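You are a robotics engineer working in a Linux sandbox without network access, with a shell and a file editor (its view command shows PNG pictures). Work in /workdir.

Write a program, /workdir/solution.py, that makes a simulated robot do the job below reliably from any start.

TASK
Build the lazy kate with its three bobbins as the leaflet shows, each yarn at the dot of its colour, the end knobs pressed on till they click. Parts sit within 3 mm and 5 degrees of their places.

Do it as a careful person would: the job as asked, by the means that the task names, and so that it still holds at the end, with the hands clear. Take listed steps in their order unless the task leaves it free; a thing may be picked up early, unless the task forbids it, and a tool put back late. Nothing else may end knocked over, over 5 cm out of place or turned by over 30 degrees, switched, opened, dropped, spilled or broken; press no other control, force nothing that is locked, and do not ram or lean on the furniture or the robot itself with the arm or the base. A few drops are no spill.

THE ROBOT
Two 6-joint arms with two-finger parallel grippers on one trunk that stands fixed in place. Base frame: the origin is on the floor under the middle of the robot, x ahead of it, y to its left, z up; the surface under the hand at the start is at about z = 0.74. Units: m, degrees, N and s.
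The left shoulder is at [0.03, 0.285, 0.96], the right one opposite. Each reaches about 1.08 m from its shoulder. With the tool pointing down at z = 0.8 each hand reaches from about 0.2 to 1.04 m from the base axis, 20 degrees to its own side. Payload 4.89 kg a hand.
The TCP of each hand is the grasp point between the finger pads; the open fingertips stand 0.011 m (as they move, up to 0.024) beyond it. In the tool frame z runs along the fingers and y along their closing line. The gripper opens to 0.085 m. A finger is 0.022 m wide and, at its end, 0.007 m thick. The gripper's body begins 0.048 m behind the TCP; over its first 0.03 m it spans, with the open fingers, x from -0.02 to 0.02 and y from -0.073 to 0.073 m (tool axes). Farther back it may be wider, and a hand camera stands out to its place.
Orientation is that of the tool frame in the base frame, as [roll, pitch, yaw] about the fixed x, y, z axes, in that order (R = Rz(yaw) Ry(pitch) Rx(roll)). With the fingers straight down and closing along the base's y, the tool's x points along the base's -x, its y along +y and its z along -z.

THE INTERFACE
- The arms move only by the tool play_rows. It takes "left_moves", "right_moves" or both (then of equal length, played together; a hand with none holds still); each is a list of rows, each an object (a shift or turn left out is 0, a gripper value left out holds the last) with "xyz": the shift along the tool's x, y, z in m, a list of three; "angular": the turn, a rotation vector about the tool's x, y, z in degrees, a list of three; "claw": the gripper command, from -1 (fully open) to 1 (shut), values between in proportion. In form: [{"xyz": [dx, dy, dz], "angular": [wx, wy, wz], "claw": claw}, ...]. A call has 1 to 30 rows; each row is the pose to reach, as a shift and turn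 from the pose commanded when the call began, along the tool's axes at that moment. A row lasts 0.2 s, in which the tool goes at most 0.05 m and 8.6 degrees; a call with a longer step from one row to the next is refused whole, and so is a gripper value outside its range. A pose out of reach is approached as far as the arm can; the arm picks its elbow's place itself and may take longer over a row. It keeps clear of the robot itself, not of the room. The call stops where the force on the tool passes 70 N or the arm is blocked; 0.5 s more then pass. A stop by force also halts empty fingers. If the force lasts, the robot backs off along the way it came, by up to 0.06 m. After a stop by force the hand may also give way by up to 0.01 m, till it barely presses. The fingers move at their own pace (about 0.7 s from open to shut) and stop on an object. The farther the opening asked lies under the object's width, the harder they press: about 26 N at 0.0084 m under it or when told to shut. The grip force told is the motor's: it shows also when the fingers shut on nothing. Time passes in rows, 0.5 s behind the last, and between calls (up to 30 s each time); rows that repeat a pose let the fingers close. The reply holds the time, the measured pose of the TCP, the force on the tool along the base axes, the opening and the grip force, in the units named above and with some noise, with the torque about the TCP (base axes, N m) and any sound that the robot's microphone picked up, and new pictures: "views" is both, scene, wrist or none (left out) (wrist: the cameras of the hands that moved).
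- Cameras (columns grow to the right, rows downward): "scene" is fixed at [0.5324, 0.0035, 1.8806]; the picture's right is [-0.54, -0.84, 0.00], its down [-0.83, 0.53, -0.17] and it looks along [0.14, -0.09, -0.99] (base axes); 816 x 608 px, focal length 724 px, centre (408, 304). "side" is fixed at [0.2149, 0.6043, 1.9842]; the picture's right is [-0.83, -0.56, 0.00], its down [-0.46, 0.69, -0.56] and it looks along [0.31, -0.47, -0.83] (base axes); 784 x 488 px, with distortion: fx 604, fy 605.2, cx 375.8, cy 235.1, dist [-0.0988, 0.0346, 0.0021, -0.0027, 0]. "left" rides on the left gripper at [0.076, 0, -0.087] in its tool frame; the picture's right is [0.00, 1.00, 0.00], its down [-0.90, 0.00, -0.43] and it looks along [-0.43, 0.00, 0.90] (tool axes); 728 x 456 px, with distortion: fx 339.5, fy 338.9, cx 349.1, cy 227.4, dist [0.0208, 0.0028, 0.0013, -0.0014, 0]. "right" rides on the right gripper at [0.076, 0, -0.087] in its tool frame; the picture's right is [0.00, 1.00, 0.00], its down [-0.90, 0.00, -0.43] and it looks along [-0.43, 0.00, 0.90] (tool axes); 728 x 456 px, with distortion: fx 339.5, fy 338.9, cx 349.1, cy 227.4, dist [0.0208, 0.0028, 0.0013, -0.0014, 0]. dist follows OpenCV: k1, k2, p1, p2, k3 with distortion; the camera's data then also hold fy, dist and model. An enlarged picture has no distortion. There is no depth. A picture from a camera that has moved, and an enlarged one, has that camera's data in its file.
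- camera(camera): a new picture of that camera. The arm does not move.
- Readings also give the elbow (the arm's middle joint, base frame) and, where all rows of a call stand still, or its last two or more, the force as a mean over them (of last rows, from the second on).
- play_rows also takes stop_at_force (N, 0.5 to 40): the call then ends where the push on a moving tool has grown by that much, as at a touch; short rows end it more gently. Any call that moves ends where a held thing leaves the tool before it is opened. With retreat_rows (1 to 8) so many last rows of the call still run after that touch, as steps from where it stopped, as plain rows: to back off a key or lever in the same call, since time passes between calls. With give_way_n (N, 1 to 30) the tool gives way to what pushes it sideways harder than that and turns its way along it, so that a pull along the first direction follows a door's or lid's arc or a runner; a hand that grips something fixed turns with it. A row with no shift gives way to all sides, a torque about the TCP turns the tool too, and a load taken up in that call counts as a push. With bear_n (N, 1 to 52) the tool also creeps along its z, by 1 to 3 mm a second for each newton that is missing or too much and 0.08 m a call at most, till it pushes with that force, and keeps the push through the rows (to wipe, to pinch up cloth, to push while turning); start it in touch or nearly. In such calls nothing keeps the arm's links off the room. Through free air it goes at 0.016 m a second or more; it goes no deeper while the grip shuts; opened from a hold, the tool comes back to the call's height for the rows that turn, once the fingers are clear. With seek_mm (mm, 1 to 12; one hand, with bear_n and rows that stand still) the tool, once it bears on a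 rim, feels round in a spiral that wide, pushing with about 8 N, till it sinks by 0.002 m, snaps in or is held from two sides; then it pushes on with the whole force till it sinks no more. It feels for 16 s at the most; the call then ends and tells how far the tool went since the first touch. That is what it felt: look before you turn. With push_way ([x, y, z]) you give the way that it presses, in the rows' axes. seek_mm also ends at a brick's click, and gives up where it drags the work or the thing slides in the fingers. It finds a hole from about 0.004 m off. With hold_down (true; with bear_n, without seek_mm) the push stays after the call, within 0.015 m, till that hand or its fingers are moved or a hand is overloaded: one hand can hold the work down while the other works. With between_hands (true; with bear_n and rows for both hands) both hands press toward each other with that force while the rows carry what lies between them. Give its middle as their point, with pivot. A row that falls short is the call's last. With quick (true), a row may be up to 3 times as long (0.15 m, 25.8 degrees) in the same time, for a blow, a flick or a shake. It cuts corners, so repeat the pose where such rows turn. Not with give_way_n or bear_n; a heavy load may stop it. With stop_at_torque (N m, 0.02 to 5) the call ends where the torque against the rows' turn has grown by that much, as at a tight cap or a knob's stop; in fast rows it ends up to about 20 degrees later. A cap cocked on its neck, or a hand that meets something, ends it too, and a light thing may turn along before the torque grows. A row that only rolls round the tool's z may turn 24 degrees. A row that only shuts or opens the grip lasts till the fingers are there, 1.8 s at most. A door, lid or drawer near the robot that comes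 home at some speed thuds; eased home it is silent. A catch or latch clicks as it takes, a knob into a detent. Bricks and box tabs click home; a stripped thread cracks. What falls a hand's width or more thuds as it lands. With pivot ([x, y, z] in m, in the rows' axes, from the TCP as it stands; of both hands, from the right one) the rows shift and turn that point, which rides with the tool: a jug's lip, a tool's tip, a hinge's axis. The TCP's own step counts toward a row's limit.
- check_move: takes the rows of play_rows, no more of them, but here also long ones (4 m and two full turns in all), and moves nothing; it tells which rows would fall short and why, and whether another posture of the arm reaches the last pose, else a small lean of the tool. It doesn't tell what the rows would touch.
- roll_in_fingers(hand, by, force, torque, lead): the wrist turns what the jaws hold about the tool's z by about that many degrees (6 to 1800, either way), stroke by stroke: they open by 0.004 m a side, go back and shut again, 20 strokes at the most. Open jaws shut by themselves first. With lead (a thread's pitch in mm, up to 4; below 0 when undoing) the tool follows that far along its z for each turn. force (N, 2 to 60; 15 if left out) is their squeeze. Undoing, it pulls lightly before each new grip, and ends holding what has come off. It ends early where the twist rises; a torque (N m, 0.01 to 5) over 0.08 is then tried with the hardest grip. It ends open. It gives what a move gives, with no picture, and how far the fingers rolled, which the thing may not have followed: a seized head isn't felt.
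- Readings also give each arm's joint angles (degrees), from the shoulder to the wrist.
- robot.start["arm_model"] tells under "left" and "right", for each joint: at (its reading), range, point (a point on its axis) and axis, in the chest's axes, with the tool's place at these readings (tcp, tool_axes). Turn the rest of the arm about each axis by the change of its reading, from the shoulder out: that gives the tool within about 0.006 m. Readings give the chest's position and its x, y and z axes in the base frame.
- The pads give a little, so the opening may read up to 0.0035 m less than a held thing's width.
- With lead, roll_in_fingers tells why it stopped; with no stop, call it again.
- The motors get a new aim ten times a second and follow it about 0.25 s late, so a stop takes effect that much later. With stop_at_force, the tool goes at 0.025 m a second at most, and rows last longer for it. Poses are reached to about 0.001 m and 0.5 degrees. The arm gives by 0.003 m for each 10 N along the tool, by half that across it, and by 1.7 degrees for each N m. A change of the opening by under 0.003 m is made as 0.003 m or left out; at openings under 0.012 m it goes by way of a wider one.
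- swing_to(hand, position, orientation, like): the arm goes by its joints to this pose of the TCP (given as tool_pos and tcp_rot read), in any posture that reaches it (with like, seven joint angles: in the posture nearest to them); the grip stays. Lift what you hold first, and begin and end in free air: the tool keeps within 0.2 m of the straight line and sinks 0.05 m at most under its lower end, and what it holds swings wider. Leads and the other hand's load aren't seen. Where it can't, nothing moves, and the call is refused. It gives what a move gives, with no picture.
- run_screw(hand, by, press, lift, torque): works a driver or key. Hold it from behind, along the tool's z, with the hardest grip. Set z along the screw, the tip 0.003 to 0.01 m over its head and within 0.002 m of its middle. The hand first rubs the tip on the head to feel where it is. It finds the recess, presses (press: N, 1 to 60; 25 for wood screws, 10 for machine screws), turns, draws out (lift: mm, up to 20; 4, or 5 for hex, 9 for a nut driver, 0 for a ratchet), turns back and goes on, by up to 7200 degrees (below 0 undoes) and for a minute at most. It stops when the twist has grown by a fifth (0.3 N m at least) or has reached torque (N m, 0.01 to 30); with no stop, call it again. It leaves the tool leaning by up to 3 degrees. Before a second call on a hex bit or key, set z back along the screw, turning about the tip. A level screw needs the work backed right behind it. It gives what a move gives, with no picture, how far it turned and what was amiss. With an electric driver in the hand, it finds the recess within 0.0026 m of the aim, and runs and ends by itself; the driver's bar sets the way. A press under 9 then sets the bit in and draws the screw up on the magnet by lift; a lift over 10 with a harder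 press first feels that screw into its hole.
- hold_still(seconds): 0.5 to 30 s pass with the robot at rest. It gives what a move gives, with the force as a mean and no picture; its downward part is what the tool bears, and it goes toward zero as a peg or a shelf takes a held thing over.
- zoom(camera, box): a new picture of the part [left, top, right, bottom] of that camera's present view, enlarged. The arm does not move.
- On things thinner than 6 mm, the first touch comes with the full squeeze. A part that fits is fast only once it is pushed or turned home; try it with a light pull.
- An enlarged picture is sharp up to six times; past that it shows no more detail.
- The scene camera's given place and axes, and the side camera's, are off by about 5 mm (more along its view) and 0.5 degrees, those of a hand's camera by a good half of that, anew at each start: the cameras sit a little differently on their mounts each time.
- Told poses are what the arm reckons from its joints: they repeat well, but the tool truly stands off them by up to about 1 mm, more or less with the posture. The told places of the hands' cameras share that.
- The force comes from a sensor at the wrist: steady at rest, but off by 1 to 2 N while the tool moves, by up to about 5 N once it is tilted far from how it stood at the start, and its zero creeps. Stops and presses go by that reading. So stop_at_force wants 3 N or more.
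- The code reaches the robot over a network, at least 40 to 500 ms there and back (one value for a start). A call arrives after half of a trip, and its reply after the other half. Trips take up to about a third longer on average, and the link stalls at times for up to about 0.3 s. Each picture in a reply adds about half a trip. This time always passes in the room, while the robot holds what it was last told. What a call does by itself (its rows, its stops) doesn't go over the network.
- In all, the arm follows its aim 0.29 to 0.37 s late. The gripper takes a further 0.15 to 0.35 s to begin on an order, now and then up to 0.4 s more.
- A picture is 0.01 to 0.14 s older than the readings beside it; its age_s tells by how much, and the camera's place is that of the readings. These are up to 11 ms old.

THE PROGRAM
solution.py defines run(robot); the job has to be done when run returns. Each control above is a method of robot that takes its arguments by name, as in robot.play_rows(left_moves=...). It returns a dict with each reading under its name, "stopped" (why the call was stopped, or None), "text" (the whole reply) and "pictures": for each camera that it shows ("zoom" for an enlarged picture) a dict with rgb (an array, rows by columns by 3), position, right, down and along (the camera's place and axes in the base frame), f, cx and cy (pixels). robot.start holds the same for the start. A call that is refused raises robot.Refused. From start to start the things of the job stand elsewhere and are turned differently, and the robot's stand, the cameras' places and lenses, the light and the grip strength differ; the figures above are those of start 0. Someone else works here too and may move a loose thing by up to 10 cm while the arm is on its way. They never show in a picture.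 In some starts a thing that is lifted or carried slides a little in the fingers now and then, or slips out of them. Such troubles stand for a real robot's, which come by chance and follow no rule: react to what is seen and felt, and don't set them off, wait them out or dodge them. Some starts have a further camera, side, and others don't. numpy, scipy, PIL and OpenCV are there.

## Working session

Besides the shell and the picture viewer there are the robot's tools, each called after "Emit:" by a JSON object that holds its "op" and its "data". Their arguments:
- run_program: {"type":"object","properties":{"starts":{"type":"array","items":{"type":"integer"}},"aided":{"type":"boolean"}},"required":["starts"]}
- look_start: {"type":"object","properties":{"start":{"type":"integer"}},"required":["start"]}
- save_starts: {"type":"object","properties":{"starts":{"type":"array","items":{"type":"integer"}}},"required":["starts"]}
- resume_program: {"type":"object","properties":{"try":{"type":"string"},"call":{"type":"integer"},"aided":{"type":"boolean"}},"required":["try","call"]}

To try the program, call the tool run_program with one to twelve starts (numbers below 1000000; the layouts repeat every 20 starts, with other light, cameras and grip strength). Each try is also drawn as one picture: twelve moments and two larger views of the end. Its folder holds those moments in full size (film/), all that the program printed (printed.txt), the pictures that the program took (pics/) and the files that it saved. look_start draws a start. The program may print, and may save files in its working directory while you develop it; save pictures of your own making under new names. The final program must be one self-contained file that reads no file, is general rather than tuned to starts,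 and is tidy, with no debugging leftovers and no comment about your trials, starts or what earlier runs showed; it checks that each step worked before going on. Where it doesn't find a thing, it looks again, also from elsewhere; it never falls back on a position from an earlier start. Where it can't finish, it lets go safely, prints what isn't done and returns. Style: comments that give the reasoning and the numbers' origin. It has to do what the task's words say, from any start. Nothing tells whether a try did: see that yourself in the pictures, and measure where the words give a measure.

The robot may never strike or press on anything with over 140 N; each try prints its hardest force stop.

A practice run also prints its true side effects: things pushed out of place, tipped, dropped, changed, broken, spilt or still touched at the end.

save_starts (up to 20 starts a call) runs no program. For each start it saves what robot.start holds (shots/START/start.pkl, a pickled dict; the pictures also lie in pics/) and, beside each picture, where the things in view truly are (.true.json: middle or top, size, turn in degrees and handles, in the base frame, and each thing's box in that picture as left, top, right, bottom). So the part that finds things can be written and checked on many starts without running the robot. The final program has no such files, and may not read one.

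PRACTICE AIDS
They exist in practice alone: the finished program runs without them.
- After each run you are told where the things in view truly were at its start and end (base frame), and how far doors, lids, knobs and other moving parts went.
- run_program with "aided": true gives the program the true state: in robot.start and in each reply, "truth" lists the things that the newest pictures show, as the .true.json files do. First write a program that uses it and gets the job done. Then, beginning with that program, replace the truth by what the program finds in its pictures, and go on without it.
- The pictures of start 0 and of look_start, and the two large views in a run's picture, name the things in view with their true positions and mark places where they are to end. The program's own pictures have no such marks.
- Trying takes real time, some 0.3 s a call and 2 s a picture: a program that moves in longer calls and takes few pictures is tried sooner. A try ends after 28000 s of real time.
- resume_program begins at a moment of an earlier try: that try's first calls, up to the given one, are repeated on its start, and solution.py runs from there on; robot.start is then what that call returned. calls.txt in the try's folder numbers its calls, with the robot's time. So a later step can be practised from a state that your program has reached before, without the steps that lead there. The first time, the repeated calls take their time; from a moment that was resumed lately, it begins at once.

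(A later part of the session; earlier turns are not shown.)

```bash
cd /workdir && cat src/a_head.py src/b_shapes.py src/c_view.py
```

```text
import itertools

import cv2
import numpy as np
from scipy.optimize import least_squares
from scipy.spatial.transform import Rotation

MM = 0.001
UP = np.array([0.0, 0.0, 1.0])


# ---------------------------------------------------------------- geometry

def unit(v):
    v = np.asarray(v, float)
    return v / np.maximum(np.linalg.norm(v, axis=-1, keepdims=True), 1e-12)


def turn(axis, degrees):
    return Rotation.from_rotvec(unit(axis) * np.radians(degrees)).as_matrix()


def angle_between(a, b):
    return float(np.degrees(np.arccos(np.clip(unit(a) @ unit(b), -1, 1))))


def heading(v):
    return float(np.degrees(np.arctan2(v[1], v[0])))


def swing(a, b):
    """The smallest rotation that takes direction a to direction b."""
    axis = np.cross(a, b)
    if np.linalg.norm(axis) < 1e-9:
        axis = np.cross(a, [0.6, 0.8, 0.1])
    return turn(axis, angle_between(a, b))


class Pose:
    """A rigid placement: pose(points) maps the thing's own axes to the outer frame."""

    def __init__(self, p=(0, 0, 0), R=None):
        self.p = np.array(p, float)
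        self.R = np.eye(3) if R is None else np.array(R, float)

    def __call__(self, points):
        return np.asarray(points, float) @ self.R.T + self.p

    def __mul__(self, other):
        return Pose(self(other.p), self.R @ other.R)

    def inverse(self):
        return Pose(-self.p @ self.R, self.R.T)

    def shifted(self, by):
        return Pose(self.p + by, self.R)

    def raised(self, by):
        return self.shifted(UP * by)

    def nudged(self, six):
        """Shifted and turned (radians, about its own origin) along the outer axes."""
        return Pose(self.p + six[:3], Rotation.from_rotvec(six[3:]).as_matrix() @ self.R)

    @property
    def axis(self):
        return self.R[:, 2]


# ------------------------------------------------------------------ shapes
# A shape's origin is the middle of its top face and its z points up. All sizes
# are in mm, as measured in enlarged pictures of the parts.

def circle(radius, z, centre=(0, 0), count=48):
    """Points, tangents and outward directions round a level circle."""
    a = np.linspace(0, 2 * np.pi, count, endpoint=False)
    out = np.stack([np.cos(a), np.sin(a), 0 * a], 1)
    return radius * out + [centre[0], centre[1], z], np.cross(UP, out), out


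def segment(a, b, spacing=4 * MM):
    count = max(2, int(np.linalg.norm(b - a) / spacing))
    along = (np.arange(count)[:, None] + 0.5) / count
    return a + along * (b - a), np.tile(unit(b - a), (count, 1))


def joined(curves):
    return np.concatenate([c[0] for c in curves]), np.concatenate([c[1] for c in curves])


class Turned:
    """A round part, given by its (radius, height) profile from the top's middle outward and down."""

    def __init__(self, *profile, faint=()):
        self.faint = faint      # corners of the profile that only a close look tells from their neighbours
        self.profile = np.array(profile, float) * MM
        self.radius = self.profile[:, 0].max()
        self.height = -self.profile[:, 1].min()
        self.width = 2 * self.radius

    def outline(self, eye, fine):
        """Points and tangents of the edges that show from eye (in the part's own axes)."""
        steps = np.diff(self.profile, axis=0)
        normals = unit(np.stack([-steps[:, 1], steps[:, 0]], 1))
        curves = []
        for i, (r, z) in enumerate(self.profile):
            if r > 0 and (fine or i not in self.faint):
                points, tangents, out = circle(r, z, count=int(np.clip(r / MM * 4, 16, 64)))
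                shown = np.zeros(len(points), bool)
                for nr, nz in normals[max(i - 1, 0):i + 1]:
                    shown |= np.sum((nr * out + nz * UP) * (eye - points), 1) > 0
                curves.append((points[shown], tangents[shown]))
        for (r0, z0), (r1, z1), (nr, nz) in zip(self.profile, self.profile[1:], normals):
            # A wall's silhouette is where the line of sight grazes it.
            if nr > 0.5 and z0 - z1 > 2 * MM:
                cosine = (r0 + (z0 - eye[2]) * nz / nr) / max(np.hypot(*eye[:2]), 1e-6)
                for side in (-1, 1) if abs(cosine) < 1 else ():
                    a = np.arctan2(eye[1], eye[0]) + side * np.arccos(cosine)
                    out = np.array([np.cos(a), np.sin(a), 0])
                    curves.append(segment(r0 * out + z0 * UP, r1 * out + z1 * UP, 2 * MM))
        return joined(curves)

    def distance(self, points):
        """Signed distance to the enclosing cylinder."""
        return outside([np.hypot(points[..., 0], points[..., 1]) - self.radius,
                        abs(points[..., 2] + self.height / 2) - self.height / 2])


class Board:
    """A box with circles (x, y, radius, z) marked on or bored into its top face."""

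    def __init__(self, size, circles=(), middle_y=0, bevel=0):
        self.corner = (np.array(size, float) - bevel) * MM / 2      # an edge shows along the middle of its bevel
        self.half = np.array(size, float) * MM / 2
        self.middle = np.array([0, middle_y * MM, -self.half[2]])
        self.circles = np.array(circles, float).reshape(-1, 4) * MM
        self.width, self.height = 2 * self.half[1:]

    def outline(self, eye, fine):
        curves = []
        if eye[2] > 0:
            curves += [circle(r, z, (x, y), 24) for x, y, r, z in self.circles]
        for i, j in ((0, 1), (0, 2), (1, 2)):
            for si, sj in itertools.product((-1, 1), repeat=2):
                if max(si * (eye - self.middle)[i] - self.half[i], sj * (eye - self.middle)[j] - self.half[j]) > 0:
                    at, along = np.zeros(3), np.zeros(3)
                    at[[i, j]] = si * self.corner[i], sj * self.corner[j]
                    along[3 - i - j] = self.corner[3 - i - j]
                    curves.append(segment(self.middle + at - along, self.middle + at + along, 8 * MM))
        return joined(curves)

    def distance(self, points):
        return outside(np.moveaxis(abs(points - self.middle) - self.half, -1, 0))


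def outside(gaps):
    gaps = np.asarray(gaps)
    return np.linalg.norm(np.maximum(gaps, 0), axis=0) + np.minimum(gaps.max(axis=0), 0)


def ring(radius, height, chamfer=0.8):
    """A disc whose 8.6 mm bore has a 1 mm lead-in on both faces."""
    return Turned((4.3, -1), (5.3, 0), (radius - chamfer, 0), (radius, -chamfer), (radius, chamfer - height),
                  (radius - chamfer, -height), (5.3, -height), (4.3, 1 - height), faint=(1, 2, 5, 6))


PITCH = 95 * MM
PLACES = np.array([[-PITCH, 0, 0], [0, 0, 0], [PITCH, 0, 0]])
DOTS = PLACES + [0, -42.1 * MM, 0]
BASE = Board((290, 100, 32), [c for x in (-95, 0, 95) for c in ((x, 0, 4.15, -1), (x, -42.1, 9, 0.1))], -6, 0.8)
BAR = Board((240, 26, 12), [(x, 0, 3.3, 0) for x in (-95, 0, 95)], bevel=0.8)
ROD = Turned((0, 0), (1.8, 0), (3, -3), (3, -25), (4, -25.5), (4, -151), (3, -152), (0, -152))
WASHER = ring(15, 9)
WHORL = ring(28, 14)
FLANGE = ring(28, 10)
KNOB = Turned((0, 0), (9, 0), (12, -5), (12, -20), (10, -22), (0, -22))
CORE = Turned((4.1, -1), (5.5, -1), (15.5, -1), (20.5, -2), (20.5, -68), (15.5, -70))


def rod_top(length):
    """The part of a standing rod that shows above what is stacked on it."""
    return Turned((0, 0), (1.8, 0), (3, -3), *([(3, -25), (4, -25.5), (4, -length / MM)] if length > 26 * MM else [(3, -length / MM)]))


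# ------------------------------------------------------------------ seeing

class View:
    """A picture with its camera. mount corrects the told camera pose."""

    def __init__(self, picture, mount=Pose()):
        self.rgb = np.ascontiguousarray(picture["rgb"], np.float32)
        axes = np.array([picture["right"], picture["down"], picture["along"]], float).T
        self.told = Pose(picture["position"], Rotation.from_matrix(axes).as_matrix())
        self.camera = self.told * mount
        self.focal = np.array([picture["f"], picture.get("fy", picture["f"])], float)
        self.centre = np.array([picture["cx"], picture["cy"]], float) - 0.5     # told from the first pixel's corner
        self.dist = picture.get("dist")
        self.size = np.array(self.rgb.shape[1::-1])
        self.blockers = []      # (shape, pose) of what may hide the thing looked at
        self._blurred = {}

    def project(self, points, camera=None):
        camera = camera or self.camera
        q = (np.asarray(points, float) - camera.p) @ camera.R
        depth = np.maximum(q[..., 2], 1e-3)
        x, y = np.clip(q[..., 0] / depth, -2, 2), np.clip(q[..., 1] / depth, -2, 2)
        if self.dist is not None:
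            k1, k2, p1, p2, k3 = self.dist
            r = x * x + y * y
            gain = 1 + r * (k1 + r * (k2 + r * k3))
            x, y = x * gain + 2 * p1 * x * y + p2 * (r + 2 * x * x), y * gain + p1 * (r + 2 * y * y) + 2 * p2 * x * y
        return np.stack([x, y], -1) * self.focal + self.centre

    def contains(self, pixels, margin=3):
        return np.all((pixels >= margin) & (pixels <= self.size - 1 - margin), axis=-1)

    def pixel_size(self, point):
        return float((point - self.camera.p) @ self.camera.axis / self.focal[0])

    def at_height(self, point, z):
        """Where the line of sight through point meets the level z."""
        ray = point - self.camera.p
        return self.camera.p + ray * (z - self.camera.p[2]) / ray[2]

    def hidden(self, points):
        """Whether a blocker (taken as its enclosing box) lies between the camera and each point."""
        hidden = np.zeros(points.shape[:-1], bool)
        for shape, pose in self.blockers:
            back = pose.inverse()
            eye = back(self.camera.p) - shape.middle
            rays = back(points) - shape.middle - eye + 1e-12
            a, b = (-shape.half - eye) / rays, (shape.half - eye) / rays
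            enter, leave = np.minimum(a, b).max(-1), np.maximum(a, b).min(-1)
            hidden |= (enter < leave) & (enter < 1) & (leave > 0)
        return hidden

    def blurred(self, sigma):
        """The smoothed picture, lifted a little so that grain in the dark is no large relative change."""
        if sigma not in self._blurred:
            self._blurred[sigma] = cv2.GaussianBlur(self.rgb, (0, 0), sigma) + 25
        return self._blurred[sigma]

    @staticmethod
    def sample(image, pixels):
        flat = np.asarray(pixels, np.float32).reshape(-1, 2)
        padded = np.pad(flat, ((0, -len(flat) % 1024), (0, 0))).reshape(-1, 1024, 2)
        values = cv2.remap(image, padded, None, cv2.INTER_LINEAR, borderMode=cv2.BORDER_REPLICATE)
        return values.reshape(-1, *image.shape[2:])[:len(flat)].reshape(*pixels.shape[:-1], *image.shape[2:])

    def edges_of(self, shape, pose):
        """The shape's visible edge points (own axes), their pixels and their normals in the picture."""
        points, tangents = shape.outline(pose.inverse()(self.camera.p), self.pixel_size(pose.p) < FINE_PIXEL)
        pixels = self.project(pose(points))
        along = unit(self.project(pose(points + tangents * 1e-4)) - pixels)
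        keep = self.contains(pixels) & ~self.hidden(pose(points))
        return points[keep], pixels[keep], along[keep][:, ::-1] * [1, -1]

    def scores(self, shape, pose, shifts, sigma):
        """How well the picture's edges follow the outline (0 to 1), for each shift of the pose."""
        points, _, normals = self.edges_of(shape, pose)
        if len(points) < 8:
            return np.zeros(len(shifts))
        thin = slice(None, None, 1 + len(points) // 160)
        points, normals = points[thin], normals[thin]
        pixels = self.project(pose(points) + shifts[:, None])
        image = self.blurred(sigma)

        def step(way):
            return np.linalg.norm(np.log(self.sample(image, pixels + way * sigma) / self.sample(image, pixels - way * sigma)), axis=-1)

        across, along = step(normals), step(normals[:, ::-1] * [1, -1])
        # Texture and crossing edges change the picture along the outline too, and so earn nothing.
        return np.mean((across - along) / (across + along + EDGE_STEP) * self.contains(pixels), axis=1)

    def match(self, shape, pose, reach, sigma):
        """For each outline point the nearest clear edge within reach pixels across it, with a weight."""
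        points, pixels, normals = self.edges_of(shape, pose)
        if len(points) == 0:
            return points, pixels, normals, np.zeros(0)
        offsets = np.arange(-reach - 1.5, reach + 1.6, 0.5)
        line = pixels[:, None] + offsets[:, None] * normals[:, None]
        side = normals[:, None, ::-1] * [1, -1]
        profile = sum(self.sample(self.blurred(sigma), line + side * k * sigma) for k in (-1.5, 0, 1.5)) / 3
        profile /= profile.mean(axis=1, keepdims=True)      # an edge counts alike in light and shade
        slope = np.linalg.norm(profile[:, 4:] - profile[:, :-4], axis=-1) * sigma
        left, middle, right = slope[:, :-2], slope[:, 1:-1], slope[:, 2:]
        offsets = offsets[3:-3]
        clear = (middle >= left) & (middle > right)
        strength = clear * middle ** 2 / (middle ** 2 + EDGE_STEP ** 2)
        best = np.arange(len(points)), np.argmax(strength * np.exp(-(offsets / reach) ** 2), axis=1)
        fine = 0.25 * (left[best] - right[best]) / np.minimum(left[best] - 2 * middle[best] + right[best], -1e-9)
        return points, pixels + (offsets[best[1]] + np.clip(fine, -0.5, 0.5))[:, None] * normals, normals, strength[best]


EDGE_STEP = 0.08        # a relative change of colour well above the grain: about 5 % in each channel
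FINE_PIXEL = 0.22 * MM  # with pixels under this, both edges of a 0.8 mm chamfer show apart


def grid(span, step, axes=((1, 0, 0), (0, 1, 0))):
    """All shifts up to span (one for all, or one for each axis) along the axes."""
    ticks = [np.arange(-int(s / step), int(s / step) + 1) * step for s in np.broadcast_to(span, len(axes))]
    return np.stack(np.meshgrid(*ticks), -1).reshape(-1, len(axes)) @ np.array(axes, float)


def search(views, shape, poses, shifts, step):
    """The best of the poses under the best of the shifts, which lie step apart; and its score."""
    best = None
    for pose in poses:
        score = np.mean([view.scores(shape, pose, shifts, round(max(0.7, 0.6 * step / view.pixel_size(pose.p)), 1))
                         for view in views], axis=0)
        if best is None or score.max() > best[1]:
            best = pose.shifted(shifts[score.argmax()]), float(score.max())
    return best


def misfit(view, matches, pose, camera=None):
    points, pixels, normals, _ = matches
    return np.sum((view.project(pose(points), camera) - pixels) * normals, axis=1)


def refine(views, shape, pose, doubt, reaches=(4, 3, 2, 1.5, 1.5), prior=None):
    """Fit the outline to the edges. doubt: how far (3 x m, 3 x degrees) the prior pose may be off.

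    Returns the pose and the share of its outline that lies on edges."""
    prior = prior or pose
    doubt = np.array(doubt, float) * np.repeat([1, np.radians(1)], 3) + 1e-7
    share = 0.0
    for reach in reaches:
        matches = [view.match(shape, pose, reach, max(0.7, reach / 4)) for view in views]
        clear = np.concatenate([m[3] for m in matches])
        if len(clear) < 8:
            return pose, 0.0

        def errors(trial):
            return np.concatenate([misfit(view, m, trial) for view, m in zip(views, matches)])

        for _ in range(3):
            error = errors(pose)
            slopes = np.stack([(errors(pose.nudged(d * 1e-5)) - error) / 1e-5 for d in np.eye(6)], 1) * doubt
            # Neighbouring points err together, so each counts as if it were good to 2 pixels only.
            weight = clear / (1 + (3 * error / reach) ** 2) / 2 ** 2
            off = np.r_[pose.p - prior.p, Rotation.from_matrix(pose.R @ prior.R.T).as_rotvec()] / doubt
            pose = pose.nudged(-doubt * np.linalg.solve(slopes.T * weight @ slopes + np.eye(6), slopes.T @ (weight * error) + off))
        share = float(np.mean(clear * (abs(errors(pose)) < 1)))
    return pose, share
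```

```bash
cd /workdir && cat src/e_hand.py src/z_log.py x2.py dv.py mont.py
```

```text
# ------------------------------------------------------------------ moving

CAMERA_AT = np.array([0.076, 0, -0.087])    # the hand camera in the tool frame
FULL_OPEN = 0.085


def pointing_down(yaw):
    """Fingers down; at yaw 0 they close along y and the camera is on the robot's side."""
    return turn(UP, yaw) @ np.diag([-1.0, 1.0, -1.0])


def tip_reach(opening):
    """How far the fingertips stand beyond the TCP: they ride on 57 mm links, 11 mm out when open, 24 when shut."""
    return 0.024 - 0.057 + np.sqrt(0.057 ** 2 - (opening / 2 - 0.006) ** 2)


FINGER = Board((22, 14, 40))


class Hand:
    def __init__(self, robot, side):
        self.robot, self.side = robot, side
        self.outward = 1 if side == "left" else -1
        self.mount = Pose()
        self.read(robot.start)
        self.aim = self.pose        # the commanded pose, from which rows are reckoned

    def read(self, reply):
        self.reply = reply
        self.pose = Pose(reply[self.side + "_tool_pos"],
                         Rotation.from_euler("xyz", reply[self.side + "_tcp_rot"], degrees=True).as_matrix())
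        self.opening = reply[self.side + "_width"]
        self.force = np.array(reply.get(self.side + "_mean force", reply[self.side + "_force"]), float)

    def rows_to(self, targets, step, rest=0):
        """Poses at most step and 8 degrees apart that lead from the aim through the targets."""
        poses, last = [], self.aim
        for target in targets:
            six = np.r_[target.p - last.p, Rotation.from_matrix(target.R @ last.R.T).as_rotvec()]
            count = int(np.ceil(max(np.linalg.norm(six[:3]) / step, np.degrees(np.linalg.norm(six[3:])) / 8, 1e-6)))
            poses += [last.nudged(six * k / count) for k in range(1, count + 1)]
            last = target
        return poses + [last] * rest

    def row(self, pose):
        relative = self.aim.inverse() * pose
        return {"xyz": relative.p.tolist(), "angular": Rotation.from_matrix(relative.R).as_rotvec(degrees=True).tolist()}

    def move(self, *targets, opening=None, step=0.04, rest=0, **options):
        """Go through the targets. Returns why the arm stopped early, or None."""
        poses = self.rows_to(targets, step, rest)
        for first in range(0, len(poses), 30):
            part = poses[first:first + 30]
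            rows = [self.row(pose) for pose in part]
            if opening is not None:
                rows[0]["claw"] = float(np.clip(1 - 2 * opening / FULL_OPEN, -1, 1))
            self.read(self.robot.play_rows(**{self.side + "_moves": rows}, **options))
            LOG(self, part[-1], options)
            self.aim = part[-1]
            if self.reply["stopped"] or "bear_n" in options:
                self.aim = self.pose
                return self.reply["stopped"]
        return None

    def grip(self, opening):
        self.move(opening=opening, rest=2)

    def settle(self, target, within=0.3 * MM):
        """Joint friction leaves the tool up to a millimetre off its aim; steer that out by the readings."""
        for _ in range(4):
            error = np.r_[target.p - self.pose.p, Rotation.from_matrix(target.R @ self.pose.R.T).as_rotvec()]
            if np.linalg.norm(error[:2]) < within and abs(error[2]) < 3 * within and np.linalg.norm(error[3:]) < np.radians(0.4):
                break
            self.move(self.aim.nudged(0.8 * error), rest=1)

    def fingers(self):
        reach = tip_reach(self.opening)
        return [(FINGER, self.pose * Pose([0, side * (self.opening / 2 + 0.007), reach])) for side in (-1, 1)]

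    def look(self, point=None, radius=None):
        """A picture: the whole view, or enlarged round a ball about point."""
        if point is None:
            picture = self.robot.camera(camera=self.side)["pictures"][self.side]
        else:
            start = View(self.robot.start["pictures"][self.side])
            tool = Pose(self.robot.start[self.side + "_tool_pos"],
                        Rotation.from_euler("xyz", self.robot.start[self.side + "_tcp_rot"], degrees=True).as_matrix())
            start.camera = self.pose * tool.inverse() * start.told * self.mount
            picture = self.robot.zoom(camera=self.side, box=zoom_box(start, point, radius))["pictures"]["zoom"]
        view = View(picture, self.mount)
        view.blockers = self.fingers()
        return view


def zoom_box(view, point, radius):
    """The part of the view that holds a ball about point, at most six times enlarged."""
    pixels = view.project(point + radius * np.vstack([view.camera.R.T, -view.camera.R.T]))
    half = view.size * np.clip(np.max(np.ptp(pixels, axis=0) / view.size), 1 / 6, 0.98) / 2
    middle = np.clip((pixels.min(0) + pixels.max(0)) / 2, half, view.size - half)
    return [float(v) for v in (*(middle - half), *(middle + half))]


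def camera_on(point, R, distance, off=17):
    """The tool pose of orientation R whose camera sees point from distance, off degrees from the tool's z."""
    ray = np.array([-np.sin(np.radians(off)), 0, np.cos(np.radians(off))])
    return Pose(point - R @ (CAMERA_AT + distance * ray), R)
import sys
def LOG(h,target,options):
    r=h.reply;extra=[l for l in r['text'].split('\n') if not l.startswith(('left','right','chest','time'))]
    print(' ',h.side[0],r['time'],np.round(target.p,4),'e',np.round((h.pose.p-target.p)*1000,1),'F',h.force.round(1),'w',h.opening,r[h.side+'_gripper_force'],options or '',(r['stopped'] or '')[:90],[e for e in extra if e!=r['stopped']] or '')
np.set_printoptions(precision=4,suppress=True,linewidth=200)
def calibrate(h,base):
    views=[];ms=[]
    for yaw,tilt,dist,off in((0,0,0.34,17),(-70,0,0.28,17),(0,20,0.28,10),(70,0,0.28,17),(0,-20,0.28,22)):
        h.move(camera_on(base.p,pointing_down(yaw)@turn([0,1,0],tilt),dist,off),rest=1)
        v=h.look(base.p,0.11);views.append(v)
        p,sc=search([v],BASE,[base],grid(0.008,0.001),0.001)
        p,sh=refine([v],BASE,p,[.005,.005,.005,.5,.5,1]);ms.append(v.match(BASE,p,1.5,0.7))
    def unpack(x): return Pose().nudged(x[:6]),base.nudged(np.r_[x[6:9],0,0,x[9]])
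    def res(x):
        m,b=unpack(x);return np.concatenate([misfit(v,k,b,v.told*m)*np.sqrt(k[3]) for v,k in zip(views,ms)])
    r=least_squares(res,np.zeros(10),loss='soft_l1',f_scale=0.2,x_scale=1e-3)
    print('cal',r.x[:3]*1000,np.degrees(r.x[3:6]),r.x[6:9]*1000,np.median(abs(r.fun)))
    h.mount,b=unpack(r.x);return b
def show(t,p): print(t,p.p,'lean deg',np.degrees(p.axis[:2]).round(2))

def where(h,shape,guess,yaw,r,span=0.008):
    vs=[]
    for dist,off in((0.23,3),(0.19,25)):
        h.move(camera_on(guess.p,pointing_down(yaw),dist,off),rest=1);vs.append(h.look(guess.p,r))
    p,sc=search(vs,shape,[guess],grid((span,span,0.003),0.001,np.eye(3)),0.001)
    p,sh=refine(vs,shape,p,[.003,.003,.003,1,1,2]);show(('found',round(sc,2),round(sh,2)),p);return p
def run(robot):
    L,R=Hand(robot,'left'),Hand(robot,'right')
    T=robot.start['truth']
    t=[t for t in T if 'base' in t['name']][0];Q=turn(UP,t['yaw']);base0=Pose(np.r_[t['centre'][:2],0.772]+Q@[0,0.006,0],Q)
    park=lambda h:h.move(Pose(h.aim.p*[1,1,0]+[0,0,1.05],h.aim.R),Pose([0.33,0.55*h.outward,1.12],pointing_down(0)))
    park(L);R.base=calibrate(R,base0);park(R);L.base=calibrate(L,base0)
    def get(n): return sorted([t for t in T if n in t['name']],key=lambda t:t['centre'][0])
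    def pick(h,shape,p,yaw,tip_z):
        w=shape.width;Rm=pointing_down(yaw)
        g=Pose(p.p*[1,1,0]+[0,0,tip_z+tip_reach(w)],Rm)
        h.move(g.raised(p.p[2]-tip_z+0.01),opening=min(w+0.016,0.085));h.move(g,step=0.005,stop_at_force=10);h.settle(g,0.0005);h.grip(0)
        return h.pose.inverse()*p
    def inhand(h,shape,held,r):
        v=h.look(h.pose(held.p),r);g=h.pose*held
        p,sc=search([v],shape,[g],grid(0.002,0.0004,np.eye(3)),0.0004)
        p,sh=refine([v],shape,p,[.002,.002,.002,2,2,2]);n=h.pose.inverse()*p
        print('held',round(sc,2),round(sh,2),held.p*1000,n.p*1000,np.degrees(n.axis[:2]));return n
    def tip(h,k,exposed):
        g=Pose(h.base(PLACES[k])+[0,0,0.131]);v=h.look(g.p-[0,0,0.015],0.03);s=rod_top(exposed)
        p,sc=search([v],s,[g],grid(0.003,0.0003),0.0003)
        p,sh=refine([v],s,p,[.002,.002,.0003,.5,.5,0]);print('tip',round(sc,2),round(sh,2),(p.p-g.p)*1000);return p.p
    for k,t in enumerate(get('rod')):
        rod=where(L,rod_top(0.128),Pose(np.r_[t['centre'][:2],0.898]),8,0.06,0.002)
        held=pick(L,ROD,rod,8,rod.p[2]-0.061)
        L.move(L.aim.raised(0.04),step=0.01)
        tgt=Pose(L.base(PLACES[k])+[0,0,0.152]-pointing_down(8)@held.p,pointing_down(8))
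        L.move(tgt.raised(0.015),rest=1)
        v=L.look(L.pose(held([0,0,-0.11])),0.04)
        p,sh=refine([v],ROD,L.pose*held,[.001,.001,.001,1,1,0],(16,12,8,4,3,2,1.5));held=L.pose.inverse()*p;print('held',sh,held.p*1000,np.degrees(held.axis))
        tgt=Pose(L.base(PLACES[k])-pointing_down(8)@held([0,0,-0.152]),pointing_down(8))
        L.move(tgt.raised(0.003));L.settle(tgt.raised(0.003))
        L.move(L.aim.raised(-0.04),step=0.004,stop_at_force=25);print('depth',(tgt.p[2]-L.pose.p[2])*1000)
        L.grip(0.03);L.move(L.aim.raised(0.09))
    level=0
    for h,n,shape in((L,'washer',WASHER),(R,'whorl',WHORL),(R,'core',CORE),(R,'flange',FLANGE)):
        if n=='whorl':park(L)
        things=get(n)
        if n=='core':things=[things[1],things[2],things[0]]
        for k,t in enumerate(things):
            print('==',n,k)
            h.move(Pose(h.aim.p*[1,1,0]+[0,0,1.0],h.aim.R),Pose(np.r_[t['centre'][:2],1.0],pointing_down(0)))
            p=where(h,shape,Pose(np.r_[t['centre'][:2],t['foot_top_z'][1]]),0,0.04)
            deep=0.025 if n=='core' else shape.height-0.002
            held=pick(h,shape,p,0,p.p[2]-deep)
            top=h.base(PLACES[k])+[0,0,0.131];Rm=pointing_down(0)
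            over=lambda held,top:Pose(top-Rm@held([0,0,-shape.height]),Rm)
            stage=over(held,top).shifted([0.035,0,0.03])
            h.move(Pose(h.aim.p*[1,1,0]+[0,0,stage.p[2]],Rm),stage,rest=1)
            held=inhand(h,shape,held,0.035);top=tip(h,k,0.131-level)
            tgt=over(held,top);h.move(tgt.raised(0.015),tgt.raised(0.003));h.settle(tgt.raised(0.003))
            d=min(0.131-level+0.002,0.044+(tgt.p[2]-top[2]))
            h.move(h.aim.raised(-0.003-d),step=0.005,stop_at_force=8);print('depth',(tgt.p[2]-h.pose.p[2])*1000,'left to fall',(0.131-level-tgt.p[2]+h.pose.p[2])*1000)
            h.grip(min(shape.width+0.016,0.085));h.move(Pose(h.aim.p*[1,1,0]+[0,0,0.96],Rm),rest=1);h.look(top-[0,0,0.131-level],0.06)
        level+=shape.height
    park(R);h=L;print('== bar')
    L.move(Pose([0.74,0.39,1.05],pointing_down(0)))
    p=where(L,BAR,Pose([0.745,0.396,0.780],turn(UP,-8)),-8,0.13)
    held=pick(L,BAR,p,heading(p.R[:,0]),0.770)
    yaw=heading(L.base.R[:,0])+180;Rm=pointing_down(yaw);top=L.base.p+[0,0,0.131]
    stage=Pose(top-Rm@held([0,0,-0.012]),Rm).raised(0.03)
    L.move(Pose(L.aim.p*[1,1,0]+[0,0,1.0],L.aim.R),stage.raised(0.02),stage,rest=1)
    L.look();held=inhand(L,BAR,held,0.13)
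    want=Pose(top+[0,0,0.012],turn(UP,yaw));tgt=want*held.inverse()
    L.move(tgt.raised(0.003));L.settle(tgt.raised(0.003));L.look()
    L.move(L.aim.raised(-0.035),step=0.004,stop_at_force=8);print('depth',(tgt.p[2]-L.pose.p[2])*1000)
    L.grip(0.045);L.move(L.aim.raised(0.08),rest=1);L.look()
    for k in range(3):
        print('== knob')
        g=np.array([0.717,0.3446,0.790])+(k-1)*0.07*np.array([np.cos(np.radians(-8)),np.sin(np.radians(-8)),0])
        L.move(Pose(g*[1,1,0]+[0,0,1.0],pointing_down(0)))
        p=where(L,KNOB,Pose(g),0,0.03)
        held=pick(L,KNOB,p,0,0.772);Rm=pointing_down(0);top=L.base(PLACES[k])+[0,0,0.131]
        over=lambda held,top:Pose(top-Rm@held([0,0,-KNOB.height]),Rm)
        stage=over(held,top).shifted([0.035,0,0.03])
        h.move(Pose(h.aim.p*[1,1,0]+[0,0,stage.p[2]],Rm),stage,rest=1)
        held=inhand(h,KNOB,held,0.025);top=tip(h,k,0.013)
        tgt=over(held,top);h.move(tgt.raised(0.015),tgt.raised(0.003));h.settle(tgt.raised(0.003))
        for f in(5,12,25,35):
            h.move(h.aim.raised(-0.03),step=0.004,stop_at_force=f);print('depth',f,(tgt.p[2]-h.pose.p[2])*1000)
        h.grip(0.04);h.move(h.aim.raised(0.06),rest=1);h.look(top,0.03)
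    L.move(camera_on(L.base.p+[0,0,0.1],pointing_down(-37)@turn([0,1,0],-45),0.25,25),rest=1);L.look(L.base.p+[0,0,0.07],0.1);L.look(L.base.p+[0,0,0.115],0.02);L.look(L.base.p+[0,0,0.015],0.02)
    park(L)
import numpy as np, cv2, json, pickle
from scipy.spatial.transform import Rotation as Rot
np.set_printoptions(precision=4,suppress=True,linewidth=200)
def loadpic(f):
    d=json.load(open(f.replace('.png','.json')));d['rgb']=cv2.imread(f)[:,:,::-1].copy();return d
class V:
    def __init__(s,d):
        s.rgb=d['rgb'];s.C=np.array(d['position'],float);s.A=np.array([d['right'],d['down'],d['along']],float).T
        s.f=np.array([d['f'],d.get('fy',d['f'])]);s.c=np.array([d['cx'],d['cy']]);s.dist=d.get('dist')
    def proj(s,P):
        q=(np.asarray(P)-s.C)@s.A;x=q[...,0]/q[...,2];y=q[...,1]/q[...,2]
        if s.dist is not None:
            k1,k2,p1,p2,k3=s.dist;r=x*x+y*y;g=1+r*(k1+r*(k2+r*k3))
            x,y=x*g+2*p1*x*y+p2*(r+2*x*x),y*g+p1*(r+2*y*y)+2*p2*x*y
        return np.stack([x,y],-1)*s.f+s.c
    def plane(s,uv,z):
        d=s.A@np.r_[(np.array(uv)-s.c)/s.f,1];return s.C+d*(z-s.C[2])/d[2]
    def ortho(s,c,half,res,ex=(1,0,0),ey=(0,1,0)):
        g=np.arange(-half,half+1e-9,res);X,Y=np.meshgrid(g,g)
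        uv=s.proj(np.array(c)+X[...,None]*np.array(ex)+Y[...,None]*np.array(ey)).astype(np.float32)
        return cv2.remap(s.rgb,uv[...,0],uv[...,1],cv2.INTER_CUBIC)
import glob,re
def truth(s):
    T={}
    for f in glob.glob(f'/workdir/shots/{s%20}/pics/*.true.json'):
        for t in json.load(open(f))['things']: T[(t['name'],tuple(t['centre']))]=t
    return list(T.values())
def draw(view,items,crop=None,k=1):
    im=cv2.resize(view.rgb[:,:,::-1].astype(np.uint8),None,fx=k,fy=k,interpolation=cv2.INTER_CUBIC);allp=[]
    for shape,pose in items:
        _,px,_=view.edges_of(shape,pose);allp.append(px)
        for u in px: cv2.circle(im,tuple(int(round(x*16)) for x in (u+0.5)*k-0.5),10,(0,255,0),-1,cv2.LINE_AA,4)
    if crop and len(np.concatenate(allp)):
        a=np.concatenate(allp)*k;lo=np.maximum(a.min(0)-crop,0).astype(int);hi=(a.max(0)+crop).astype(int);im=im[lo[1]:hi[1],lo[0]:hi[0]]
    return im
import sys,cv2,numpy as np
def mont(files,out,cols,scale=1.0,labels=None):
    ims=[cv2.imread(f) if isinstance(f,str) else f for f in files]
    ims=[cv2.resize(i,None,fx=scale,fy=scale,interpolation=cv2.INTER_AREA if scale<1 else cv2.INTER_CUBIC) for i in ims]
    h=max(i.shape[0] for i in ims);w=max(i.shape[1] for i in ims)
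    rows=(len(ims)+cols-1)//cols
    M=np.zeros((h*rows,w*cols,3),np.uint8)
    for k,i in enumerate(ims):
        r,c=divmod(k,cols);M[r*h:r*h+i.shape[0],c*w:c*w+i.shape[1]]=i
        l=labels[k] if labels else (files[k][-28:] if isinstance(files[k],str) else str(k))
        cv2.putText(M,str(l),(c*w+4,r*h+14),0,0.45,(0,255,0),1)
    cv2.imwrite(out,M)
if __name__=='__main__':
    mont(sys.argv[4:],sys.argv[1],int(sys.argv[2]),float(sys.argv[3]))
```

```bash
cd /workdir && cat t_prof.py && ls runs/006_start0/pics | head -220 | tr '\n' ' ' && cat runs/006_start0/printed.txt | grep -v '^  [lr] ' | head -150
```

```text
from dv import *
from sol import *
from mont import mont
ML=Pose().nudged(np.r_[np.array([0.09,1.19,2.58])*MM,np.radians([0.12,-0.11,-0.14])]);MR=Pose().nudged(np.r_[np.array([-2.42,1.52,-2.32])*MM,np.radians([-0.05,0.10,-0.03])])
F=[f for f in sorted(glob.glob('runs/006_start0/pics/*.png')) if '000_' not in f]
def V6(i,m): return View(loadpic(F[i]),m)
def V3(n,m): return View(loadpic(f'runs/003_start0/pics/{n}.png'),m)
def side(view,p,half=0.02,res=None,down=0.01):
    """cut through the axis, facing the camera"""
    e=unit(np.cross(UP,view.camera.p-p));g=np.arange(-half,half,half/230);X,Y=np.meshgrid(g,g)
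    o=View.sample(view.rgb,view.project(p+X[...,None]*e-(Y[...,None]+down)*UP)).astype(np.uint8)[:,:,::-1].copy()
    for k in range(-40,41):
        i=int(230+k*MM/half*230);L=8 if k%5==0 else 3
        cv2.line(o,(i,230-L),(i,230+L),(0,255,0));cv2.line(o,(230-L,i),(230+L,i),(0,255,0))
    return o
if __name__=='__main__':
    ims=[]
    def big(v,items): 
        im=draw(v,items,25);return cv2.resize(im,None,fx=460/max(im.shape[:2]),fy=460/max(im.shape[:2]),interpolation=cv2.INTER_CUBIC)
    vs=[V6(85,ML),V6(86,ML),V3('010_zoom',ML)]
    p,sc=search(vs,KNOB,[Pose([0.648,0.354,0.788])],grid(0.004,0.0005,np.eye(3)),0.0005);p,sh=refine(vs,KNOB,p,[.003]*3+[0,0,0]);print(p.p,sc,sh)
    ims+=[big(v,[(KNOB,p)]) for v in vs]+[side(vs[2],p.p)]
    vs=[V6(49,MR),V6(50,MR)]
    p,sc=search(vs,CORE,[Pose([0.796,-0.367,0.822])],grid(0.004,0.0005,np.eye(3)),0.0005);p,sh=refine(vs,CORE,p,[.003]*3+[0,0,0]);print(p.p,sc,sh)
    ims+=[big(v,[(CORE,p)]) for v in vs]
    ims.append(side(V3('047_zoom',MR),np.array([0.769,-0.256,0.822]),0.025,down=0.01))
    ims.append(side(V6(-2,ML),np.array([0.6535,-0.036,0.903]),0.025,down=0.01))
    mont(ims,'v/a.png',4)
000_left.json 000_left.png 000_right.json 000_right.png 000_scene.json 000_scene.png 000_side.json 000_side.png 004_zoom.json 004_zoom.png 006_zoom.json 006_zoom.png 009_zoom.json 009_zoom.png 011_zoom.json 011_zoom.png 014_zoom.json 014_zoom.png 018_zoom.json 018_zoom.png 021_zoom.json 021_zoom.png 023_zoom.json 023_zoom.png 026_zoom.json 026_zoom.png 028_zoom.json 028_zoom.png 031_zoom.json 031_zoom.png 033_zoom.json 033_zoom.png 044_zoom.json 044_zoom.png 057_zoom.json 057_zoom.png 060_zoom.json 060_zoom.png 073_zoom.json 073_zoom.png 085_zoom.json 085_zoom.png 088_zoom.json 088_zoom.png 100_zoom.json 100_zoom.png 111_zoom.json 111_zoom.png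 113_zoom.json 113_zoom.png 123_zoom.json 123_zoom.png 124_zoom.json 124_zoom.png 134_zoom.json 134_zoom.png 138_zoom.json 138_zoom.png 140_zoom.json 140_zoom.png 150_zoom.json 150_zoom.png 151_zoom.json 151_zoom.png 160_zoom.json 160_zoom.png 164_zoom.json 164_zoom.png 166_zoom.json 166_zoom.png 175_zoom.json 175_zoom.png 176_zoom.json 176_zoom.png 186_zoom.json 186_zoom.png 191_zoom.json 191_zoom.png 193_zoom.json 193_zoom.png 200_zoom.json 200_zoom.png 201_zoom.json 201_zoom.png 208_zoom.json 208_zoom.png 212_zoom.json 212_zoom.png 214_zoom.json 214_zoom.png 219_zoom.json 219_zoom.png 220_zoom.json 220_zoom.png 230_zoom.json 230_zoom.png 234_zoom.json 234_zoom.png 236_zoom.json 236_zoom.png 241_zoom.json 241_zoom.png 242_zoom.json 242_zoom.png 249_zoom.json 249_zoom.png 252_zoom.json 252_zoom.png 254_zoom.json 254_zoom.png 260_zoom.json 260_zoom.png 261_zoom.json 261_zoom.png 268_zoom.json 268_zoom.png 272_zoom.json 272_zoom.png 274_zoom.json 274_zoom.png 283_zoom.json 283_zoom.png 284_zoom.json 284_zoom.png 290_zoom.json 290_zoom.png 293_zoom.json 293_zoom.png 295_zoom.json 295_zoom.png 303_zoom.json 303_zoom.png 304_zoom.json 304_zoom.png 313_zoom.json 313_zoom.png 316_zoom.json 316_zoom.png 318_zoom.json 318_zoom.png 325_zoom.json 325_zoom.png 326_zoom.json 326_zoom.png 336_zoom.json 336_zoom.png 339_zoom.json 339_zoom.png 341_zoom.json 341_zoom.png 347_zoom.json 347_zoom.png 348_zoom.json 348_zoom.png 356_zoom.json 356_zoom.png 359_zoom.json 359_zoom.png 361_zoom.json 361_zoom.png 370_zoom.json 370_zoom.png 371_zoom.json 371_zoom.png 381_zoom.json 381_zoom.png 385_zoom.json 385_zoom.png 387_zoom.json 387_zoom.png 397_left.json 397_left.png 398_zoom.json 398_zoom.png 404_left.json 404_left.png 408_left.json 408_left.png 411_zoom.json 411_zoom.png 414_zoom.json 414_zoom.png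 421_zoom.json 421_zoom.png 422_zoom.json 422_zoom.png 434_zoom.json 434_zoom.png 438_zoom.json 438_zoom.png 440_zoom.json 440_zoom.png 447_zoom.json 447_zoom.png 448_zoom.json 448_zoom.png 461_zoom.json 461_zoom.png 464_zoom.json 464_zoom.png 466_zoom.json 466_zoom.png 475_zoom.json 475_zoom.png 476_zoom.json 476_zoom.png 489_zoom.json 489_zoom.png 491_zoom.json 491_zoom.png 492_zoom.json 492_zoom.png 493_zoom.json 493_zoom.png cal [-2.4254  1.5233 -2.3285] [-0.0546  0.1052 -0.0367] [0.6229 0.19   0.1253] 0.30402867198603484
cal [0.0984 1.198  2.5879] [ 0.1212 -0.1163 -0.145 ] [ 0.2205 -0.2071 -0.1294] 0.30330542175797126
('found', 0.45, 0.79) [0.6479 0.2423 0.8973] lean deg [-0.66  0.02]
held 0.8897013664245605 [  0.0456  -0.4004 -37.2119] [ -0.0807   0.1215 -57.2956]
depth 29.658277512423446
('found', 0.45, 0.64) [0.7016 0.2347 0.8987] lean deg [0.18 0.07]
held 0.9060094356536865 [ -0.0422  -0.2966 -36.4152] [  0.469    0.0453 -57.2938]
depth 28.95027746047274
('found', 0.39, 0.84) [0.7569 0.2268 0.8973] lean deg [-0.62 -0.01]
held 0.9297348260879517 [ -0.2052  -0.2837 -37.0695] [  0.2521   0.0779 -57.2952]
depth 29.599563893077942
== washer 0
('found', 0.64, 0.31) [0.67   0.29   0.7758] lean deg [-0.09 -0.16]
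held 0.47 0.39 [ 0.1054  0.059  16.5023] [-2.1321  0.1113 18.1188] [1.0794 0.4721]
tip 0.57 0.79 [-0.6631  0.2447 -0.0296]
depth 70.857935928058 left to fall 60.142064071942
== washer 1
('found', 0.66, 0.82) [0.7393 0.281  0.7759] lean deg [0.03 0.15]
held 0.48 0.4 [-0.2306 -0.0725 15.8995] [-1.5823 -0.907  17.3598] [0.6039 0.011 ]
tip 0.49 0.66 [-0.5599  0.2223 -0.0187]
depth 70.4112565648094 left to fall 60.58874343519061
== washer 2
('found', 0.65, 0.82) [0.8085 0.2711 0.776 ] lean deg [0.03 0.18]
held 0.49 0.42 [-0.3121  0.1418 15.922 ] [-2.26   -0.4178 17.5361] [ 1.4069 -0.3544]
tip 0.47 0.71 [-0.6312  0.0781 -0.0215]
depth 71.08237294752252 left to fall 59.9176270524775
== whorl 0
('found', 0.66, 0.43) [ 0.618  -0.2897  0.7655] lean deg [0.03 0.12]
held 0.59 0.72 [ 0.0226 -0.2472  7.8245] [-0.1878 -0.227   8.2707] [-0.5084  0.0675]
tip 0.49 0.68 [ 0.1101 -0.1524 -0.0071]
depth 66.58829996311522 left to fall 55.41170003688478
== whorl 1
('found', 0.68, 0.62) [ 0.6224 -0.3767  0.7654] lean deg [-0.13 -0.32]
held 0.58 0.69 [-0.3453 -0.0083  8.0754] [-0.5189 -0.0363  8.817 ] [-0.1221  0.4293]
tip 0.51 0.7 [-0.3494 -0.281  -0.0204]
depth 66.42148767812006 left to fall 55.578512321879934
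== whorl 2
('found', 0.67, 0.52) [ 0.627  -0.4638  0.7647] lean deg [-0.44 -0.03]
held 0.61 0.72 [-0.3167  0.1157  7.5459] [-0.3979 -0.5215  7.1501] [-0.3484  0.3076]
tip 0.5 0.68 [-0.6232  0.3405 -0.0314]
depth 64.94355433234567 left to fall 57.05644566765433
== core 0
('found', 0.66, 0.42) [ 0.7959 -0.368   0.8222] lean deg [0.29 0.4 ]
held 0.44 0.47 [ 0.0493 -0.0111 -2.5856] [ 2.4355 -0.144  -3.6384] [-0.615   0.3973]
tip 0.49 0.68 [ 0.2289 -0.3649 -0.    ]
depth 105.78115917981046 left to fall 2.218840820189527
== core 1
('found', 0.61, 0.4) [ 0.864  -0.4388  0.8097] lean deg [0.31 0.37]
held 0.39 0.37 [-0.4446 -0.3289 -3.0002] [ 1.5558 -0.5747 -3.4159] [-0.4822  0.2639]
tip 0.54 0.73 [-0.14    0.0784 -0.0029]
depth 106.70321218281798 left to fall 1.2967878171820102
== core 2
('found', 0.63, 0.42) [ 0.7681 -0.2561  0.8239] lean deg [ 0.38 -0.06]
held 0.47 0.48 [-0.4187 -0.1323 -2.8677] [ 1.4757 -0.1182 -2.3377] [-0.7181 -0.0387]
tip 0.54 0.69 [-0.2973  0.0388 -0.0052]
depth 105.27684248748493 left to fall 2.723157512515062
== flange 0
('found', 0.77, 0.7) [ 0.6935 -0.2619  0.7615] lean deg [0.23 0.13]
held 0.52 0.75 [ 0.3353  0.01   11.1687] [-0.4359 -0.7271 10.2144] [-0.1481 -0.9412]
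tip 0.51 0.67 [ 0.9548  0.1059 -0.0104]
depth 37.32793110776078 left to fall 0.6720688922392526
== flange 1
('found', 0.74, 0.33) [ 0.7021 -0.475   0.7619] lean deg [-0.53 -0.32]
held 0.52 0.71 [ 0.1928 -0.0746 12.2416] [-0.7958 -0.704  12.9642] [0.1303 0.2696]
tip 0.53 0.62 [ 1.1319  0.6277 -0.0035]
depth 38.385788793256935 left to fall -0.38578879325690263
== flange 2
('found', 0.78, 0.58) [ 0.7125 -0.3577  0.7616] lean deg [0.02 0.25]
held 0.48 0.69 [-0.1453 -0.2632 11.0736] [ 0.1364 -0.2481 11.3816] [-0.0849 -0.0258]
tip 0.55 0.64 [0.6393 0.4315 0.0077]
depth 38.41466061470378 left to fall -0.4146606147037435
== bar
('found', 0.78, 0.97) [0.7454 0.3952 0.7787] lean deg [-0.02  0.02]
held 0.6 0.84 [-0.0331 -0.4986 14.9406] [ 1.417  -0.1757 13.8537] [0.7235 0.3908]
depth 25.206245765684642
== knob
('found', 0.61, 0.29) [0.649  0.3534 0.7858] lean deg [ 0.09 -0.24]
held 0.33 0.4 [ 0.2424 -0.3526  9.7197] [ 1.0434 -0.554   7.6982] [-0.2059 -0.2798]
tip 0.54 0.72 [0.4635 0.5324 0.004 ]
depth 5 13.472427974918988
depth 12 14.572427974918977
depth 25 18.472427974918993
depth 35 18.372427974919002
== knob
('found', 0.61, 0.29) [0.7182 0.3437 0.7861] lean deg [-0.59 -0.74]
held 0.33 0.36 [ 0.1226 -0.0393 10.0225] [-0.4537 -0.0925 10.0974] [ 1.4791 -0.9011]
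tip 0.51 0.7 [0.1321 0.343  0.0058]
depth 5 4.863783496288909
depth 12 11.46378349628896
depth 25 20.763783496288934
depth 35 20.763783496288934
== knob
('found', 0.62, 0.31) [0.7871 0.3339 0.787 ] lean deg [-0.31 -0.73]
held 0.38 0.46 [0.1359 0.5252 8.6144] [-0.0067 -0.3189  8.1863] [-0.0265 -0.2299]
tip 0.55 0.76 [ 0.5684 -0.2074  0.0066]
depth 5 13.863371397429546
depth 12 15.763371397429559
depth 25 18.96337139742954
depth 35 19.063371397429528
```

View /workdir/start0/pics/000_scene.png

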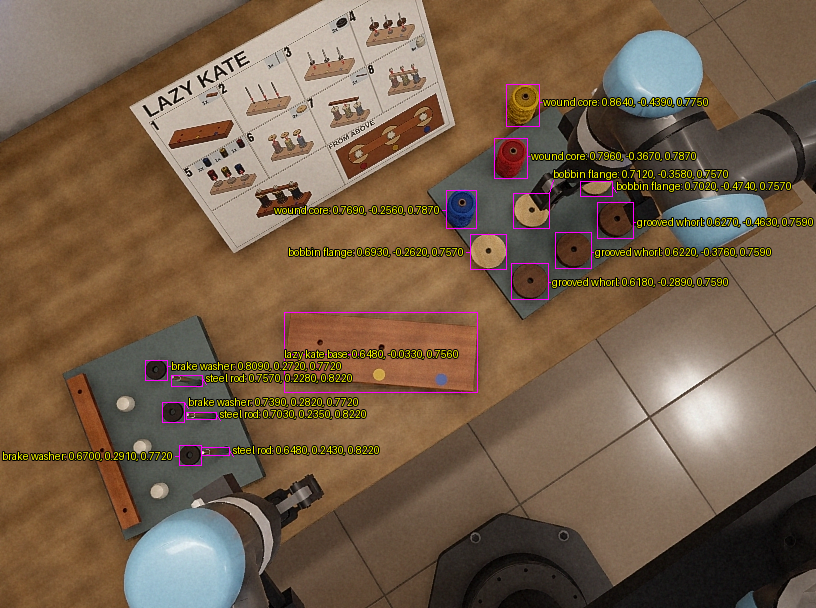

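```bash
cd /workdir && P=runs/006_start0/pics; python mont.py v/a.png 3 0.8 $P/411_zoom.png $P/414_zoom.png $P/421_zoom.png $P/422_zoom.png $P/434_zoom.png $P/447_zoom.png $P/461_zoom.png $P/489_zoom.png $P/492_zoom.png
```

```text
(no output)
```

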